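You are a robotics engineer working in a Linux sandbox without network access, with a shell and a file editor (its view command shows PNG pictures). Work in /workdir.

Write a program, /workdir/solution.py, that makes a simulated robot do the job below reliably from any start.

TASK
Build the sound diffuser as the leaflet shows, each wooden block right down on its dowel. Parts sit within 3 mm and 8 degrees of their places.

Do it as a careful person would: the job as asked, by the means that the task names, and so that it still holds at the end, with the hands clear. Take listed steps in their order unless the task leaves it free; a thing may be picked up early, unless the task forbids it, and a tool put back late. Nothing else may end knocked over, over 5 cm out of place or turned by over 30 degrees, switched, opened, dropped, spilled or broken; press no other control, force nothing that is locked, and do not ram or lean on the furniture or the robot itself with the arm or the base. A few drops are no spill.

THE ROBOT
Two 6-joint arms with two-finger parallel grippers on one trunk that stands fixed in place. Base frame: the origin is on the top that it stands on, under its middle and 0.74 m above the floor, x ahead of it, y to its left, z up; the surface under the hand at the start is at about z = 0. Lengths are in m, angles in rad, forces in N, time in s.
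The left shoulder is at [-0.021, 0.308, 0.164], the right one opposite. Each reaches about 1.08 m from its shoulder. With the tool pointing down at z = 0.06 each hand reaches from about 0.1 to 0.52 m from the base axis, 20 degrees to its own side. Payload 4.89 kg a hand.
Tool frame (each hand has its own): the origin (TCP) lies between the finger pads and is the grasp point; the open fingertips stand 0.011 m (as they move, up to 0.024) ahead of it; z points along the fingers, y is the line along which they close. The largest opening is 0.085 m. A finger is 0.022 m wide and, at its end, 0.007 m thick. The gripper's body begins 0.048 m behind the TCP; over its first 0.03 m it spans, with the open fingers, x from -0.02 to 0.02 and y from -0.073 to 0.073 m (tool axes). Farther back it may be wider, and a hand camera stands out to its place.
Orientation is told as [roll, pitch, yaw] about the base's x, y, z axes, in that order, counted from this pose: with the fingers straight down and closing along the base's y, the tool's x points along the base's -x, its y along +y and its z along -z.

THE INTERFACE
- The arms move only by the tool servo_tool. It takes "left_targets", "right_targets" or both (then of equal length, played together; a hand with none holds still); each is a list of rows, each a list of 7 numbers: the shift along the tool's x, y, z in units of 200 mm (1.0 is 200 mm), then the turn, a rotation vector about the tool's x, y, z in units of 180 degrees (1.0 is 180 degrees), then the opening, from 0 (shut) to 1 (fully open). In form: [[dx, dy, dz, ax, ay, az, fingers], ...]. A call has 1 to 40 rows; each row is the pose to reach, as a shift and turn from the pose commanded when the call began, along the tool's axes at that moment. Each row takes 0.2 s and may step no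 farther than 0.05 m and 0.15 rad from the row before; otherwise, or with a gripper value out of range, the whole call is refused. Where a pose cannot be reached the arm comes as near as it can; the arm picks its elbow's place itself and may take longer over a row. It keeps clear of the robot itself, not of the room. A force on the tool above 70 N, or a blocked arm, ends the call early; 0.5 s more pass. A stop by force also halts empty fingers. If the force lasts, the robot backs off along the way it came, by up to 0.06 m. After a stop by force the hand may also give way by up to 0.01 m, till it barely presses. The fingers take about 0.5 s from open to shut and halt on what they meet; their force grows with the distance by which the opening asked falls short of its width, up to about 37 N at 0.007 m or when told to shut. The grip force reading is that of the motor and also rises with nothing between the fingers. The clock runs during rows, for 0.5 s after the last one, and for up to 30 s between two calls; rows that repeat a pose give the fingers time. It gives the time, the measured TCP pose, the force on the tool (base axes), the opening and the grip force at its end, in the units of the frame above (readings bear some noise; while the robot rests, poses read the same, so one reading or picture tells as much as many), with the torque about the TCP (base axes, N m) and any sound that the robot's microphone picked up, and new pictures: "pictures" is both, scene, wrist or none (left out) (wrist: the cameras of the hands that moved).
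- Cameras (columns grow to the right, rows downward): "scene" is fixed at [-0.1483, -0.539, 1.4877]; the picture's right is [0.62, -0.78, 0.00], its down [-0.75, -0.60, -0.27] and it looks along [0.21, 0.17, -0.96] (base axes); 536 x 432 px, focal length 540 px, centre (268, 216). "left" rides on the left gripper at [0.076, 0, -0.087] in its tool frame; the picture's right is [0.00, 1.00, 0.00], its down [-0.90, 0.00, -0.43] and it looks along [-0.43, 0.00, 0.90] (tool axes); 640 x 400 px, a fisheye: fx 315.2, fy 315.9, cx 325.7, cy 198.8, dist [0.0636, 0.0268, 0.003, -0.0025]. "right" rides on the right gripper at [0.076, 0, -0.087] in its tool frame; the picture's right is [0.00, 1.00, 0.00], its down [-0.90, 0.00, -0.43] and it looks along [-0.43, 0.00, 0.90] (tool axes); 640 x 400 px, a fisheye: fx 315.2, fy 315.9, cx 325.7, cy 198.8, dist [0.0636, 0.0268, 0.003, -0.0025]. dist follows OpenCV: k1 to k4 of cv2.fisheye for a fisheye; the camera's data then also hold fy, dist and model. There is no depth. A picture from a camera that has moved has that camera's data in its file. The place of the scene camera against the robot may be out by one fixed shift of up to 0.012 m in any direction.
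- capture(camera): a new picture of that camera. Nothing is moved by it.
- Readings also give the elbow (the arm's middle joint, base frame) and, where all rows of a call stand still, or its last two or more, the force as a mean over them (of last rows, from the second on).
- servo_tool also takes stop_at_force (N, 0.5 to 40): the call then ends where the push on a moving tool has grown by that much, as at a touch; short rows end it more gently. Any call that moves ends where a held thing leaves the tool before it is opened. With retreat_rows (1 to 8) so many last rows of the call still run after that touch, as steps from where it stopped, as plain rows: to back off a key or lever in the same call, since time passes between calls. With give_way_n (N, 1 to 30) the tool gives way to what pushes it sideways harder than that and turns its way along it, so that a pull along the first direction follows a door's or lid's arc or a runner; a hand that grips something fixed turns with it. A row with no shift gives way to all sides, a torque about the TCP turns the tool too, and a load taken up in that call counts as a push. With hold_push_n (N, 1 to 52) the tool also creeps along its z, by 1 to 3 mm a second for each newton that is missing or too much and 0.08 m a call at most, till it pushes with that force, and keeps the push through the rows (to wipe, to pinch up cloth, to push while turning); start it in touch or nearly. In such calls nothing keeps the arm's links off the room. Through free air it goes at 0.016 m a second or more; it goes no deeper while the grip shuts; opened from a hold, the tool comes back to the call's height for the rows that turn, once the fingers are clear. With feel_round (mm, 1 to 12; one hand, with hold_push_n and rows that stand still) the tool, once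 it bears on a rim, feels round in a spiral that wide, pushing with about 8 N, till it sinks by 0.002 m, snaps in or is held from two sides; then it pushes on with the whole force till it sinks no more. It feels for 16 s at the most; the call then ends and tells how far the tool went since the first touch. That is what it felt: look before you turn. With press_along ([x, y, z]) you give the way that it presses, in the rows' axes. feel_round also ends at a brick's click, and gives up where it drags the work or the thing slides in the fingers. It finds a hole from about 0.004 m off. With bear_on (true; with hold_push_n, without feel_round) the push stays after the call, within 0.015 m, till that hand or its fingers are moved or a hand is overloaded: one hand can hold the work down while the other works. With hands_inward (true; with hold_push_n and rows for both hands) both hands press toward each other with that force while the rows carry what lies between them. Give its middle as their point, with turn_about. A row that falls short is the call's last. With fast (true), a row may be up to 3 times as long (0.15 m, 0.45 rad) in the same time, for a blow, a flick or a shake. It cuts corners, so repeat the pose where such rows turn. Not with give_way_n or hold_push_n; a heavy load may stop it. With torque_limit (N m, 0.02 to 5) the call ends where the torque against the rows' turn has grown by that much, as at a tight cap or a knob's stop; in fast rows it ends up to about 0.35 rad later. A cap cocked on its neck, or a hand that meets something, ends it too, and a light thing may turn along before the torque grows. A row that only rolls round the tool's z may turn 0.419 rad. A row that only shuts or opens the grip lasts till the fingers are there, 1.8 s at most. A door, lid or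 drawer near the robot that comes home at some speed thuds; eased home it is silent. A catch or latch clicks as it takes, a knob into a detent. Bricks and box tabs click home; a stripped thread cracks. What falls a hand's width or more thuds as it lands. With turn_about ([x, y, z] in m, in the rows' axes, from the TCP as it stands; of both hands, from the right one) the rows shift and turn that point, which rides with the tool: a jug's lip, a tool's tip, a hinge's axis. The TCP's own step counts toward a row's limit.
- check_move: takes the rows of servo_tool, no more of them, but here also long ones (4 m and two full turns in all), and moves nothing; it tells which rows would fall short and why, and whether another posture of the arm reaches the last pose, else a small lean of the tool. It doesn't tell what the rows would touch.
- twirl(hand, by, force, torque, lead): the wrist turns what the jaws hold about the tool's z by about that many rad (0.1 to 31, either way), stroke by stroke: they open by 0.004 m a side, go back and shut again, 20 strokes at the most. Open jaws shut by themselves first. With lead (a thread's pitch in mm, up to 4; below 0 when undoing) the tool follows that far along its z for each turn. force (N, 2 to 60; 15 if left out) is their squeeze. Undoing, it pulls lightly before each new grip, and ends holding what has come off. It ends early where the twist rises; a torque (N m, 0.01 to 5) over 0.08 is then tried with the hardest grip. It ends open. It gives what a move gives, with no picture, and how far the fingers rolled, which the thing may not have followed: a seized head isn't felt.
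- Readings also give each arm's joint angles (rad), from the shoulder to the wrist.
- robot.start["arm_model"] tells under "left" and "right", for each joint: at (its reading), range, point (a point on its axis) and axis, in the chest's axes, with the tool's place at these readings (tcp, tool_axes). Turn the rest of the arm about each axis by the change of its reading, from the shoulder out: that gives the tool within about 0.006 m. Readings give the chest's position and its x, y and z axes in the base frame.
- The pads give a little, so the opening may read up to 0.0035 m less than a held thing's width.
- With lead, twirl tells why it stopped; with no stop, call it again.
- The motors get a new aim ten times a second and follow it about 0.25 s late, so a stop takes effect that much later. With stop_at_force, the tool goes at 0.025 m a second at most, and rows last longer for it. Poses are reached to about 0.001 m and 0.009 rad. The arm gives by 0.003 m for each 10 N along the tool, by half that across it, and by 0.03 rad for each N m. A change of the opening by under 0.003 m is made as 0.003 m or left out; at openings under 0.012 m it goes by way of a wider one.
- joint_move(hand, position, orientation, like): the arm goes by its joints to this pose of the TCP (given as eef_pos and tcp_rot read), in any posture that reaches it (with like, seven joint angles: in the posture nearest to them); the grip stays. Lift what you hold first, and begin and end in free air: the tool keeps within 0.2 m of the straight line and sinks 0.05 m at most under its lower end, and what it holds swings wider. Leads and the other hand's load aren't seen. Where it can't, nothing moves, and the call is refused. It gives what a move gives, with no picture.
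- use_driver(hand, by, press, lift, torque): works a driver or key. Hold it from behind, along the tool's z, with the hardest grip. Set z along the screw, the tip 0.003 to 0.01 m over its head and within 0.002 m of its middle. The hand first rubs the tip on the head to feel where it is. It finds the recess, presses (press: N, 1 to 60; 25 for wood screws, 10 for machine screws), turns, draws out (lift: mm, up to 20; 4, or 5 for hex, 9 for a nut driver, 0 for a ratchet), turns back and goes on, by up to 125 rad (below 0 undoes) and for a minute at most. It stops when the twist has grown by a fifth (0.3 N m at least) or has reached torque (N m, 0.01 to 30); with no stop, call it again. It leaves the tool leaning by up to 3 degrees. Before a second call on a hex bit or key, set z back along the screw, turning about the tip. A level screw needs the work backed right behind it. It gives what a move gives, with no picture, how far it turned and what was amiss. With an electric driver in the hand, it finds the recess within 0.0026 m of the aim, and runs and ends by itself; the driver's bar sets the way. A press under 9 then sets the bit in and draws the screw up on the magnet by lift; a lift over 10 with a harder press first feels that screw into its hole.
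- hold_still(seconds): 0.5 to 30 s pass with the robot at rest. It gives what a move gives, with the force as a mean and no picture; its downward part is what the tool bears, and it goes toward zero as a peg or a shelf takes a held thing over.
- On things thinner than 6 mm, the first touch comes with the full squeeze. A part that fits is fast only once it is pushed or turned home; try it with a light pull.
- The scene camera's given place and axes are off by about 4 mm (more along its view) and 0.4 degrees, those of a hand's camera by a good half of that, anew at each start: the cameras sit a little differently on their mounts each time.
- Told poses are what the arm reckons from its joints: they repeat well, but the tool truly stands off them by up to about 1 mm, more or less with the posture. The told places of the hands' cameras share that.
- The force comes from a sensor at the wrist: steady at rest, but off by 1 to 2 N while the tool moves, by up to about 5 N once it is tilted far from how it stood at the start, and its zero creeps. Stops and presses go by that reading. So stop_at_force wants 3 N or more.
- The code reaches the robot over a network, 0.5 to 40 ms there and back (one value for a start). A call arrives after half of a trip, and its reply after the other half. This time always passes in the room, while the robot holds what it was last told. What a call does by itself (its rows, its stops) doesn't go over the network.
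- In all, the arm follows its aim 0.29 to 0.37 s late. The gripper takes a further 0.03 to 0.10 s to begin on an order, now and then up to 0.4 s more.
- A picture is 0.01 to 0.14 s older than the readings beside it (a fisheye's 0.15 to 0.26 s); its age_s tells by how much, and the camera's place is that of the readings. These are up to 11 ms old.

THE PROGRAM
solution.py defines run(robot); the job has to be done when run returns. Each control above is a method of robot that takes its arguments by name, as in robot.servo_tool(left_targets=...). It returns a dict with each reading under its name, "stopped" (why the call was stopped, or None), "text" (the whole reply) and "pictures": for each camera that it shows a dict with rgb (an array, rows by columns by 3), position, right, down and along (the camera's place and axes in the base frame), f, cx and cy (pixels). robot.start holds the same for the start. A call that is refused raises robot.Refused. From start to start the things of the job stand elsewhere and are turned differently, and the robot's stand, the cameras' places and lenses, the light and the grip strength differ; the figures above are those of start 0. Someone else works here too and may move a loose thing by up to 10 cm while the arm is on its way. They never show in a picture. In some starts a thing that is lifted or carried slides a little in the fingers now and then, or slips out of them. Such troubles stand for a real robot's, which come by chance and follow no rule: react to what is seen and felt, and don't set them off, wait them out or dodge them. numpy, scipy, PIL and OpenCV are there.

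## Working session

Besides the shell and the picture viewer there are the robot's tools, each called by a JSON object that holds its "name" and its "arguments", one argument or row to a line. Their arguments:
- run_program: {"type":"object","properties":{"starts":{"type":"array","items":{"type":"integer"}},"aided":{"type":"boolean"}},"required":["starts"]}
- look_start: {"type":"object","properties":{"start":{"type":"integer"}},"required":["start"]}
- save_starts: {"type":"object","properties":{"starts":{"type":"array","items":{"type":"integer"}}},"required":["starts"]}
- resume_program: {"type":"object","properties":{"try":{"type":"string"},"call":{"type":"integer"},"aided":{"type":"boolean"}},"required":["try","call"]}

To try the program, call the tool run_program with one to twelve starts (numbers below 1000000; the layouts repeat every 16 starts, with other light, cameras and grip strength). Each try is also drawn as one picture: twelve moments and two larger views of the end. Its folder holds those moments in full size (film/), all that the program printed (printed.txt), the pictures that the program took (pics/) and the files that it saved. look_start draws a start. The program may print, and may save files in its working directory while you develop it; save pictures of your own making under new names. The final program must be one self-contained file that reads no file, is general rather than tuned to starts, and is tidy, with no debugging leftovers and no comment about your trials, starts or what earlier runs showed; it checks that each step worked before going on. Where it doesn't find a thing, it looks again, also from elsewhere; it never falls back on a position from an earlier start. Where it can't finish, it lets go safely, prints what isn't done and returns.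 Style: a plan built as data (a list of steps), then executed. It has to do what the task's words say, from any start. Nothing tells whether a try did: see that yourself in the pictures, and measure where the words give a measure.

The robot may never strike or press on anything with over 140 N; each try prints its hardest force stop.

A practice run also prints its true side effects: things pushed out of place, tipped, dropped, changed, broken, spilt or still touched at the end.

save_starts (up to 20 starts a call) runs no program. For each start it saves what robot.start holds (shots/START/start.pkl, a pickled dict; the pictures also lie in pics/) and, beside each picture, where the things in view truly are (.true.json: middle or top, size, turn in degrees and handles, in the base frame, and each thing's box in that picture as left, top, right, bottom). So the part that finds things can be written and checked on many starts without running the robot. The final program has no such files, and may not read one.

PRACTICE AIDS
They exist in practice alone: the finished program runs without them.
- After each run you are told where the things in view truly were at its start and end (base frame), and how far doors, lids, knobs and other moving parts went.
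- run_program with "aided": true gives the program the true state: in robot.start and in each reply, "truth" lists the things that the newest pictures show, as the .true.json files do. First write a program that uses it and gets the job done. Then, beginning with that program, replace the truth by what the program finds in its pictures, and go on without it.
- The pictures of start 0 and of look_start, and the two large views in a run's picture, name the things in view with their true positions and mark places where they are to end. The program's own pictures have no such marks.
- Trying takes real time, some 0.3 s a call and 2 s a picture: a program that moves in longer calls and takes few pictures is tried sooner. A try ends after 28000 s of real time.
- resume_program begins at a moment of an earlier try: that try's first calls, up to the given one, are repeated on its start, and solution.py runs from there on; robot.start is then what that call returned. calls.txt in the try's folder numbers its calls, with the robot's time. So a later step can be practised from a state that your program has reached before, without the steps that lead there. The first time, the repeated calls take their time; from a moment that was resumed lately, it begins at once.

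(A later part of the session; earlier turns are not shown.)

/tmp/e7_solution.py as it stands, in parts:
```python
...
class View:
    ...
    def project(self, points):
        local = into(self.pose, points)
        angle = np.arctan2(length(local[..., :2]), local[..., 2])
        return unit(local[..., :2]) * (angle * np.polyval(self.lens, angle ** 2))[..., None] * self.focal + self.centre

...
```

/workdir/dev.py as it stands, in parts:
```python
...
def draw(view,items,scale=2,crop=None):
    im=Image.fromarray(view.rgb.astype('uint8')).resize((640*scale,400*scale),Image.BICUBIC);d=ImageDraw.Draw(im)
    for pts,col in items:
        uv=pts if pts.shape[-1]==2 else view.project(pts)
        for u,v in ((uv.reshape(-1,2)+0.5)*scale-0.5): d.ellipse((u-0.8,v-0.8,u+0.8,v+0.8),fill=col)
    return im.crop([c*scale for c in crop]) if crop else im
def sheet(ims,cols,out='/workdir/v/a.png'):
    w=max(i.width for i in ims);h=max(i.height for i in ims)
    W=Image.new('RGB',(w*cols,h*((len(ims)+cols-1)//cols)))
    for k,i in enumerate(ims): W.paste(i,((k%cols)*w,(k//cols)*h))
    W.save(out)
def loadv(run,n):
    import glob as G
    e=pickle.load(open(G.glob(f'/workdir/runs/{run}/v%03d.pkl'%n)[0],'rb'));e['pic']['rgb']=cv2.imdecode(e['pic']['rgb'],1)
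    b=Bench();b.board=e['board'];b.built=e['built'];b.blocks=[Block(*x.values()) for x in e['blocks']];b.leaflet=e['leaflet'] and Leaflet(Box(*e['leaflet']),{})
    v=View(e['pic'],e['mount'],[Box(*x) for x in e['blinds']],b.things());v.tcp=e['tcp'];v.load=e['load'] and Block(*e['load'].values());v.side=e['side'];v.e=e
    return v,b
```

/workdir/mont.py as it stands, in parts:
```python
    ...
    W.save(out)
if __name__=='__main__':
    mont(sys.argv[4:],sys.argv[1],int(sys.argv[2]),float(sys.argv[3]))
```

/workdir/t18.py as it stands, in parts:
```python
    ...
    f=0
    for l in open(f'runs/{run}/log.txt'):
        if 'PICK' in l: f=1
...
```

{"name": "run_program", "arguments": {
  "starts": [0,1,2,4,6,7,9,12],
  "aided": true
}}

```text
start 0: the program ran to its end; ended at 970 s after 377 calls; force stops 0; side effects: none; picture: runs/014_start0/film.png
truly, at the start (base frame, m): dowel board middle [0.297, -0.32, 0.016], turned -90.0 degrees; padauk block middle [0.365, -0.75, 0.04], turned -115.0 degrees; maple block middle [0.275, -0.697, 0.015], turned 2.0 degrees; walnut block middle [0.419, -0.678, 0.053], turned -107.0 degrees; cherry block middle [0.188, -0.74, 0.028], turned 96.0 degrees; padauk block middle [0.299, -0.585, 0.04], turned -106.0 degrees; cherry block middle [0.189, -0.58, 0.028], turned -79.0 degrees; walnut block middle [0.397, -0.595, 0.053], turned -77.0 degrees; cherry block middle [0.308, 0.133, 0.028], turned 60.0 degrees; padauk block middle [0.331, -0.498, 0.04], turned -69.0 degrees; maple block middle [0.219, -0.489, 0.015], turned 132.0 degrees; walnut block middle [0.407, -0.525, 0.053], turned -95.0 degrees; maple block middle [0.103, 0.045, 0.015], turned 19.0 degrees; padauk block middle [0.303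, 0.04, 0.04], turned 31.0 degrees; maple block middle [0.225, 0.006, 0.015], turned -66.0 degrees; walnut block middle [0.421, -0.065, 0.053], turned -95.0 degrees
truly, at the end (base frame, m): dowel board middle [0.297, -0.32, 0.016], turned -90.0 degrees; padauk block middle [0.365, -0.75, 0.04], turned -115.0 degrees; maple block middle [0.368, -0.279, 0.033], turned -90.0 degrees; walnut block middle [0.409, -0.708, 0.055], turned -110.0 degrees; cherry block middle [0.327, -0.236, 0.046], turned -2.0 degrees; padauk block middle [0.085, -0.661, 0.04], turned 90.0 degrees; cherry block middle [0.243, -0.321, 0.046], turned 89.0 degrees; walnut block middle [0.422, -0.632, 0.053], turned -90.0 degrees; cherry block middle [0.368, -0.363, 0.046], turned -91.0 degrees; padauk block middle [0.28, -0.281, 0.068], turned 6.0 degrees; maple block middle [0.285, -0.362, 0.033], turned -90.0 degrees; walnut block middle [0.353, -0.588, 0.053], turned -149.0 degrees; maple block middle [0.284, -0.278, 0.033], turned 93.0 degrees; padauk block middle [0.0, -0.145, 0.02], turned 97.0 degrees; maple block middle [0.243, -0.237, 0.033], turned -180.0 degrees; walnut block middle [0.305, -0.474, 0.02], turned 81.0 degrees
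the maple block cannot be taken as planned; trying anew

start 1: the program ran to its end; ended at 456 s after 158 calls; force stops 0; side effects: none; picture: runs/014_start1/film.png
truly, at the start (base frame, m): dowel board middle [0.265, -0.077, 0.016], turned -88.0 degrees; padauk block middle [0.375, -0.496, 0.04], turned -52.0 degrees; maple block middle [0.164, -0.319, 0.015], turned 117.0 degrees; walnut block middle [0.448, -0.381, 0.053], turned -97.0 degrees; cherry block middle [0.26, -0.586, 0.028], turned 76.0 degrees; padauk block middle [0.26, -0.307, 0.04], turned -92.0 degrees; cherry block middle [0.053, -0.301, 0.028], turned -107.0 degrees; walnut block middle [0.334, -0.341, 0.053], turned -91.0 degrees; cherry block middle [0.383, 0.324, 0.028], turned -123.0 degrees; padauk block middle [0.279, -0.232, 0.04], turned -84.0 degrees; maple block middle [0.111, -0.245, 0.015], turned -112.0 degrees; walnut block middle [0.376, -0.273, 0.053], turned -74.0 degrees; maple block middle [0.277, 0.343, 0.015], turned -65.0 degrees; padauk block middle [0.254, 0.257, 0.04], turned -83.0 degrees; maple block middle [0.047, 0.196, 0.015], turned -112.0 degrees; walnut block middle [0.354, 0.193, 0.053], turned -58.0 degrees
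truly, at the end (base frame, m): dowel board middle [0.266, -0.077, 0.016], turned -88.0 degrees; padauk block middle [0.375, -0.496, 0.04], turned -52.0 degrees; maple block middle [0.164, -0.319, 0.015], turned 117.0 degrees; walnut block middle [0.448, -0.381, 0.053], turned -97.0 degrees; cherry block middle [0.387, -0.062, 0.028], turned 91.0 degrees; padauk block middle [0.26, -0.307, 0.04], turned -92.0 degrees; cherry block middle [0.053, -0.301, 0.028], turned -107.0 degrees; walnut block middle [0.334, -0.341, 0.053], turned -91.0 degrees; cherry block middle [0.344, 0.092, 0.02], turned 24.0 degrees; padauk block middle [0.279, -0.232, 0.04], turned -84.0 degrees; maple block middle [0.252, -0.036, 0.033], turned 92.0 degrees; walnut block middle [0.376, -0.273, 0.053], turned -74.0 degrees; maple block middle [0.254, -0.12, 0.033], turned 90.0 degrees; padauk block middle [0.254, 0.257, 0.04], turned -83.0 degrees; maple block middle [0.336, -0.033, 0.033], turned 90.0 degrees; walnut block middle [0.354, 0.196, 0.053], turned -63.0 degrees

start 2: the program ran to its end; ended at 837 s after 332 calls; force stops 0; side effects: df walnut0 is still touched; picture: runs/014_start2/film.png
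truly, at the start (base frame, m): dowel board middle [0.256, -0.305, 0.016], turned -93.0 degrees; padauk block middle [0.36, -0.74, 0.04], turned -179.0 degrees; maple block middle [0.192, -0.664, 0.015], turned -156.0 degrees; walnut block middle [0.482, -0.666, 0.053], turned -101.0 degrees; cherry block middle [0.151, -0.764, 0.028], turned 9.0 degrees; padauk block middle [0.283, -0.582, 0.04], turned -101.0 degrees; cherry block middle [0.118, -0.54, 0.028], turned -65.0 degrees; walnut block middle [0.416, -0.595, 0.053], turned -108.0 degrees; cherry block middle [0.291, 0.099, 0.028], turned 37.0 degrees; padauk block middle [0.28, -0.471, 0.04], turned 177.0 degrees; maple block middle [0.206, -0.509, 0.015], turned -100.0 degrees; walnut block middle [0.416, -0.46, 0.053], turned -121.0 degrees; maple block middle [0.201, 0.107, 0.015], turned -80.0 degrees; padauk block middle [0.394, 0.014, 0.04], turned -76.0 degrees; maple block middle [0.318, 0.025, 0.015], turned -89.0 degrees; walnut block middle [0.372, -0.057, 0.053], turned -56.0 degrees
truly, at the end (base frame, m): dowel board middle [0.258, -0.305, 0.016], turned -93.0 degrees; padauk block middle [0.425, -0.669, 0.02], turned 31.0 degrees; maple block middle [0.331, -0.267, 0.033], turned 87.0 degrees; walnut block middle [0.164, -0.302, 0.045], turned -17.0 degrees; cherry block middle [0.291, -0.222, 0.046], turned 177.0 degrees; padauk block middle [0.239, 0.106, 0.04], turned 180.0 degrees; cherry block middle [0.326, -0.35, 0.046], turned -93.0 degrees; walnut block middle [0.416, -0.595, 0.053], turned -108.0 degrees; cherry block middle [0.286, -0.306, 0.046], turned -96.0 degrees; padauk block middle [0.238, -0.704, 0.04], turned 90.0 degrees; maple block middle [0.242, -0.346, 0.033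], turned -93.0 degrees; walnut block middle [0.416, -0.46, 0.053], turned -121.0 degrees; maple block middle [0.207, -0.218, 0.033], turned 177.0 degrees; padauk block middle [0.394, 0.014, 0.04], turned -76.0 degrees; maple block middle [0.282, -0.39, 0.033], turned -93.0 degrees; walnut block middle [0.372, -0.057, 0.053], turned -56.0 degrees

start 4: the program ran to its end; ended at 485 s after 179 calls; force stops 0; side effects: none; picture: runs/014_start4/film.png
truly, at the start (base frame, m): dowel board middle [0.32, -0.325, 0.016], turned -82.0 degrees; padauk block middle [0.335, -0.792, 0.04], turned 118.0 degrees; maple block middle [0.053, -0.677, 0.015], turned 130.0 degrees; walnut block middle [0.408, -0.665, 0.053], turned -149.0 degrees; cherry block middle [0.226, -0.762, 0.028], turned 81.0 degrees; padauk block middle [0.341, -0.596, 0.04], turned -86.0 degrees; cherry block middle [0.152, -0.592, 0.028], turned -116.0 degrees; walnut block middle [0.487, -0.572, 0.053], turned -78.0 degrees; cherry block middle [0.344, 0.12, 0.028], turned -97.0 degrees; padauk block middle [0.252, -0.493, 0.04], turned -81.0 degrees; maple block middle [0.249, -0.561, 0.015], turned -108.0 degrees; walnut block middle [0.418, -0.497, 0.053], turned -107.0 degrees; maple block middle [0.199, 0.104, 0.015], turned -28.0 degrees; padauk block middle [0.329, 0.036, 0.04], turned -93.0 degrees; maple block middle [0.191, -0.018, 0.015], turned -118.0 degrees; walnut block middle [0.39, -0.028, 0.053], turned -63.0 degrees
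truly, at the end (base frame, m): dowel board middle [0.318, -0.326, 0.016], turned -83.0 degrees; padauk block middle [0.335, -0.792, 0.04], turned 118.0 degrees; maple block middle [0.383, -0.275, 0.033], turned 97.0 degrees; walnut block middle [0.408, -0.665, 0.053], turned -149.0 degrees; cherry block middle [0.204, -0.114, 0.028], turned 147.0 degrees; padauk block middle [0.341, -0.596, 0.04], turned -86.0 degrees; cherry block middle [0.152, -0.592, 0.028], turned -116.0 degrees; walnut block middle [0.487, -0.572, 0.053], turned -78.0 degrees; cherry block middle [0.352, -0.174, 0.037], turned 129.0 degrees; padauk block middle [0.254, -0.501, 0.04], turned -89.0 degrees; maple block middle [0.357, -0.405, 0.033], turned 100.0 degrees; walnut block middle [0.418, -0.497, 0.053], turned -107.0 degrees; maple block middle [0.22, -0.455, 0.02], turned -51.0 degrees; padauk block middle [0.329, 0.036, 0.04], turned -93.0 degrees; maple block middle [0.313, -0.261, 0.038], turned 64.0 degrees; walnut block middle [0.39, -0.028, 0.053], turned -63.0 degrees

start 6: the program ran to its end; ended at 507 s after 205 calls; force stops 0; side effects: none; picture: runs/014_start6/film.png
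truly, at the start (base frame, m): dowel board middle [0.254, -0.063, 0.016], turned -86.0 degrees; padauk block middle [0.319, -0.436, 0.04], turned -22.0 degrees; maple block middle [0.199, -0.431, 0.015], turned -79.0 degrees; walnut block middle [0.426, -0.422, 0.053], turned -109.0 degrees; cherry block middle [0.283, -0.548, 0.028], turned -23.0 degrees; padauk block middle [0.37, -0.349, 0.04], turned -172.0 degrees; cherry block middle [0.152, -0.326, 0.028], turned -64.0 degrees; walnut block middle [0.464, -0.325, 0.053], turned -113.0 degrees; cherry block middle [0.307, 0.352, 0.028], turned -72.0 degrees; padauk block middle [0.289, -0.276, 0.04], turned -147.0 degrees; maple block middle [0.165, -0.251, 0.015], turned -99.0 degrees; walnut block middle [0.373, -0.228, 0.053], turned -92.0 degrees; maple block middle [0.113, 0.275, 0.015], turned -73.0 degrees; padauk block middle [0.368, 0.198, 0.04], turned -116.0 degrees; maple block middle [0.267, 0.27, 0.015], turned 163.0 degrees; walnut block middle [0.436, 0.217, 0.053], turned -81.0 degrees
truly, at the end (base frame, m):

start 7: the program ran to its end; ended at 1053 s after 410 calls; force stops 0; side effects: none; picture: runs/014_start7/film.png
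truly, at the start (base frame, m): dowel board middle [0.3, -0.198, 0.016], turned -87.0 degrees; padauk block middle [0.389, -0.65, 0.04], turned 163.0 degrees; maple block middle [0.377, -0.568, 0.015], turned -51.0 degrees; walnut block middle [0.445, -0.49, 0.053], turned -80.0 degrees; cherry block middle [0.218, -0.667, 0.028], turned -4.0 degrees; padauk block middle [0.317, -0.451, 0.04], turned 165.0 degrees; cherry block middle [0.201, -0.485, 0.028], turned -124.0 degrees; walnut block middle [0.471, -0.384, 0.053], turned -104.0 degrees; cherry block middle [0.339, 0.176, 0.028], turned 43.0 degrees; padauk block middle [0.32, -0.36, 0.04], turned 58.0 degrees; maple block middle [0.205, -0.371, 0.015], turned -65.0 degrees; walnut block middle [0.389, -0.409, 0.053], turned -92.0 degrees; maple block middle [0.113, 0.176, 0.015], turned 100.0 degrees; padauk block middle [0.441, 0.164, 0.04], turned 99.0 degrees; maple block middle [0.222, 0.134, 0.015], turned 114.0 degrees; walnut block middle [0.379, 0.041, 0.053], turned -75.0 degrees
truly, at the end (base frame, m): dowel board middle [0.303, -0.194, 0.016], turned -88.0 degrees; padauk block middle [0.371, -0.108, 0.058], turned 92.0 degrees; maple block middle [0.372, -0.15, 0.033], turned -89.0 degrees; walnut block middle [0.415, -0.186, 0.051], turned -32.0 degrees; cherry block middle [0.329, -0.11, 0.046], turned 2.0 degrees; padauk block middle [0.334, -0.236, 0.058], turned 2.0 degrees; cherry block middle [0.375, -0.234, 0.046], turned -3.0 degrees; walnut block middle [0.471, -0.384, 0.053], turned -104.0 degrees; cherry block middle [0.332, -0.194, 0.046], turned -89.0 degrees; padauk block middle [0.247, -0.154, 0.058], turned -178.0 degrees; maple block middle [0.292, -0.237, 0.033], turned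 2.0 degrees; walnut block middle [0.36, -0.153, 0.095], turned -88.0 degrees; maple block middle [0.245, -0.113, 0.033], turned -88.0 degrees; padauk block middle [0.377, -0.276, 0.058], turned 2.0 degrees; maple block middle [0.289, -0.153, 0.033], turned 3.0 degrees; walnut block middle [0.459, -0.233, 0.048], turned 5.0 degrees

start 9: the program ran to its end; ended at 1241 s after 462 calls; force stops 0; side effects: none; picture: runs/014_start9/film.png
truly, at the start (base frame, m): dowel board middle [0.312, -0.323, 0.016], turned -88.0 degrees; padauk block middle [0.284, -0.691, 0.04], turned -109.0 degrees; maple block middle [0.07, -0.613, 0.015], turned 113.0 degrees; walnut block middle [0.361, -0.654, 0.053], turned -66.0 degrees; cherry block middle [0.209, -0.757, 0.028], turned 152.0 degrees; padauk block middle [0.314, -0.572, 0.04], turned 66.0 degrees; cherry block middle [0.163, -0.603, 0.028], turned -119.0 degrees; walnut block middle [0.399, -0.584, 0.053], turned -95.0 degrees; cherry block middle [0.301, 0.122, 0.028], turned -116.0 degrees; padauk block middle [0.29, -0.485, 0.04], turned -101.0 degrees; maple block middle [0.16, -0.507, 0.015], turned -107.0 degrees; walnut block middle [0.394, -0.492, 0.053], turned -77.0 degrees; maple block middle [0.102, 0.075, 0.015], turned -111.0 degrees; padauk block middle [0.373, 0.056, 0.04], turned -145.0 degrees; maple block middle [0.113, -0.003, 0.015], turned -97.0 degrees; walnut block middle [0.383, -0.065, 0.053], turned -107.0 degrees
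truly, at the end (base frame, m): dowel board middle [0.309, -0.326, 0.016], turned -90.0 degrees; padauk block middle [0.38, -0.242, 0.058], turned 180.0 degrees; maple block middle [0.38, -0.284, 0.033], turned -180.0 degrees; walnut block middle [0.361, -0.654, 0.053], turned -66.0 degrees; cherry block middle [0.338, -0.241, 0.046], turned 3.0 degrees; padauk block middle [0.381, -0.41, 0.058], turned 0.0 degrees; cherry block middle [0.38, -0.367, 0.046], turned 92.0 degrees; walnut block middle [0.399, -0.586, 0.053], turned -94.0 degrees; cherry block middle [0.338, -0.326, 0.046], turned -180.0 degrees; padauk block middle [0.338, -0.368, 0.058], turned 90.0 degrees; maple block middle [0.296, -0.284, 0.033], turned -90.0 degrees; walnut block middle [0.302, -0.457, 0.054], turned 52.0 degrees; maple block middle [0.254, -0.242, 0.033], turned -90.0 degrees; padauk block middle [0.296, -0.325, 0.058], turned -180.0 degrees; maple block middle [0.297, -0.368, 0.033], turned 2.0 degrees; walnut block middle [0.075, -0.197, 0.02], turned -35.0 degrees

start 12: the program ran to its end; ended at 726 s after 296 calls; force stops 0; side effects: none; picture: runs/014_start12/film.png
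truly, at the start (base frame, m): dowel board middle [0.195, -0.218, 0.016], turned 105.0 degrees; padauk block middle [0.336, -0.678, 0.04], turned 30.0 degrees; maple block middle [0.216, -0.572, 0.015], turned -59.0 degrees; walnut block middle [0.434, -0.541, 0.053], turned -101.0 degrees; cherry block middle [0.114, -0.699, 0.028], turned 175.0 degrees; padauk block middle [0.3, -0.518, 0.04], turned -58.0 degrees; cherry block middle [0.218, -0.484, 0.028], turned 56.0 degrees; walnut block middle [0.444, -0.481, 0.053], turned -89.0 degrees; cherry block middle [0.394, 0.1, 0.028], turned -70.0 degrees; padauk block middle [0.371, -0.33, 0.04], turned -102.0 degrees; maple block middle [0.297, -0.447, 0.015], turned -91.0 degrees; walnut block middle [0.386, -0.409, 0.053], turned 2.0 degrees; maple block middle [0.142, 0.172, 0.015], turned -79.0 degrees; padauk block middle [0.309, 0.104, 0.04], turned 71.0 degrees; maple block middle [0.153, -0.011, 0.015], turned -104.0 degrees; walnut block middle [0.394, 0.01, 0.053], turned -106.0 degrees
truly, at the end (base frame, m): dowel board middle [0.196, -0.218, 0.016], turned 105.0 degrees; padauk block middle [0.31, -0.112, 0.02], turned -83.0 degrees; maple block middle [0.146, -0.145, 0.033], turned 16.0 degrees; walnut block middle [0.434, -0.541, 0.053], turned -101.0 degrees; cherry block middle [0.101, -0.695, 0.02], turned -170.0 degrees; padauk block middle [0.232, -0.608, 0.04], turned -89.0 degrees; cherry block middle [0.218, -0.484, 0.028], turned 56.0 degrees; walnut block middle [0.142, 0.17, 0.053], turned -179.0 degrees; cherry block middle [0.394, 0.1, 0.028], turned -70.0 degrees; padauk block middle [0.33, -0.441, 0.02], turned -176.0 degrees; maple block middle [0.138, -0.277, 0.033], turned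 15.0 degrees; walnut block middle [0.412, -0.219, 0.053], turned 1.0 degrees; maple block middle [0.197, -0.174, 0.033], turned -75.0 degrees; padauk block middle [0.309, 0.104, 0.04], turned 71.0 degrees; maple block middle [0.219, -0.255, 0.033], turned -74.0 degrees; walnut block middle [0.394, 0.01, 0.053], turned -106.0 degrees
the maple block cannot be taken as planned; trying anew
the cherry block slipped from the fingers; trying anew
Stopped: no cherry block can be brought there. Not done: set cherry block 1.
```

```bash
cd /workdir; grep -h -E 'DROPPED|VIEWS|^.{7}K |left the tool' runs/014_start*/log.txt | cut -c1-110 | awk '{$1="";print}' | paste -sd' ' | sed 's/ K /\nK /g' | sed 's/DROPPED //g; s/VIEWS //g' | cut -c1-600
cat > t31.py <<'E'
exec(open('dev.py').read())
import re
def cases(run):
    out=[];wood=None
    for l in open(f'runs/{run}/log.txt'):
        if 'DROPPED' in l: wood=l.split()[2];xy=np.array(re.findall(r'-?\d+\.\d+',l[l.index('('):]),float)[:2]
        if 'VIEWS' in l: out.append((wood,xy,eval(l[l.index('['):])))
    return out
if __name__=='__main__':
    ims=[]
    for s in sys.argv[1:]:
        for wood,xy,ns in cases('014_start'+s):
            v,b=loadv('014_start'+s,ns[0]);u=v.project(np.array([*xy,.05])).astype(int)
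            im=draw(v,[],1,(u[0]-200,u[1]-150,u[0]+200,u[1]+150));ImageDraw.Draw(im).text((4,4),f'{s} {wood} {ns[0]}',fill='cyan');ims.append(im)
    sheet(ims,4)
E
python3 t31.py 0 1 2 4
```

```text
K 10  padauk (0.3299 -0.2531 0.2523 y86.6)  [81, 82, 83, 84, 85, 86]  walnut (0.3118 -0.4121 0.2749 y93.1)  [89, 90, 91, 92, 93, 94]  padauk (0.2225 -0.2894 0.2553 y-65.7)  [97, 98, 99, 100, 101, 102]  walnut (0.2765 -0.4160 0.2798 y-112.4)  [105, 106, 107, 108, 109, 110] 
K 4  cherry (0.3291 0.0199 0.2266 y-149.1)  [33, 34, 35, 36, 37, 38]  cherry (0.3451 -0.0034 0.2275 y-27.9)  [41, 42, 43, 44, 45, 46] 
K 6  stop (0.1629 -0.6897 0.2022 y-69.8) [-1.4, -0.3, 0.3] 0.0299 stopped in row 10 (right hand): the hel  cherry (0.3033 0.0101 0.2009 y-166.7)  [57, 58, 59, 60, 61, 62]  padauk (0.2563 -0.2429 0.2531 y116.8)  [65, 66, 67, 68, 69, 70]  cherry (0.1346 -0.1684 0.2302 y150.6)  [73, 74, 75, 76, 77, 78]  padauk (0.2895 -0.3168 0.2509 y-86.6)  [81, 82, 83, 84, 85, 86] 
K 8  cherry (0.2444 -0.4064 0.2293 y162.8)  [70, 71, 72, 73, 74, 75]  padauk (0.2773 -0.3559 0.2561 y-121.2)  [78, 79, 80, 81, 82, 83]  cherry (0.3415 -0.3442 0.2307 y180.0)  [86, 87, 88, 89, 90, 91]  walnut (0.2514 -0.2048 0.2764 y-42.4)  [94, 95, 96, 97, 98, 99] 
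K 2  maple (0.3059 -0.3361 0.2045 y-60.6)  [27, 28, 29, 30, 31, 32]  cherry (0.3896 -0.2267 0.2274 y157.1)  [35, 36, 37, 38, 39, 40]  maple (0.3621 -0.2914 0.2046 y79.1)  [43, 44, 45, 46, 47, 48]  cherry (0.2485 -0.2369 0.2309 y-3.8)  [51, 52, 53, 54, 55, 56] 
K 4  maple (0.2473 -0.0032 0.2090 y118.6)  [35, 36, 37, 38, 39, 40]  padauk (0.3382 -0.1351 0.2530 y-74.0)  [43, 44, 45, 46, 47, 48]  cherry (0.2835 0.0025 0.2276 y129.6)  [51, 52, 53, 54, 55, 56]  padauk (0.2242 0.0293 0.2515 y-131.3)  [59, 60, 61, 62, 63, 64] 
K 15  walnut (0.3161 -0.2079 0.2769 y92.0)  [91, 92, 93, 94, 95, 96]  walnut (0.2853 -0.1645 0.2805 y126.3)  [99, 100, 101, 102, 103, 104]  walnut (0.2558 -0.1466 0.2798 y-30.9)  [107, 108, 109, 110, 111, 112]  walnut (0.3817 -0.2256 0.2805 y-100.4)  [115, 116, 117, 118, 119, 120] 
K 15  walnut (0.2616 -0.3071 0.2792 y135.0)  [105, 106, 107, 108, 109, 110]  walnut (0.2661 -0.4399 0.2767 y-60.0)  [113, 114, 115, 116, 117, 118]  stop (0.3705 -0.1557 0.2503 y-110.3) [-0.4, -0.3, 0.2] 0.0304 stopped in row 4 (right hand): the hel  walnut (0.3706 -0.1557 0.2504 y-110.3)  [121, 122, 123, 124, 125, 126]  stop (0.3984 -0.5835 0.2506 y-94.4) [-0.2, -0.4, 0.1] 0.0304 stopped in row 4 (right hand): the held  walnut (0.3984 -0.5835 0.2507 y-94.4)  [129, 130, 131, 132, 133, 134]
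```

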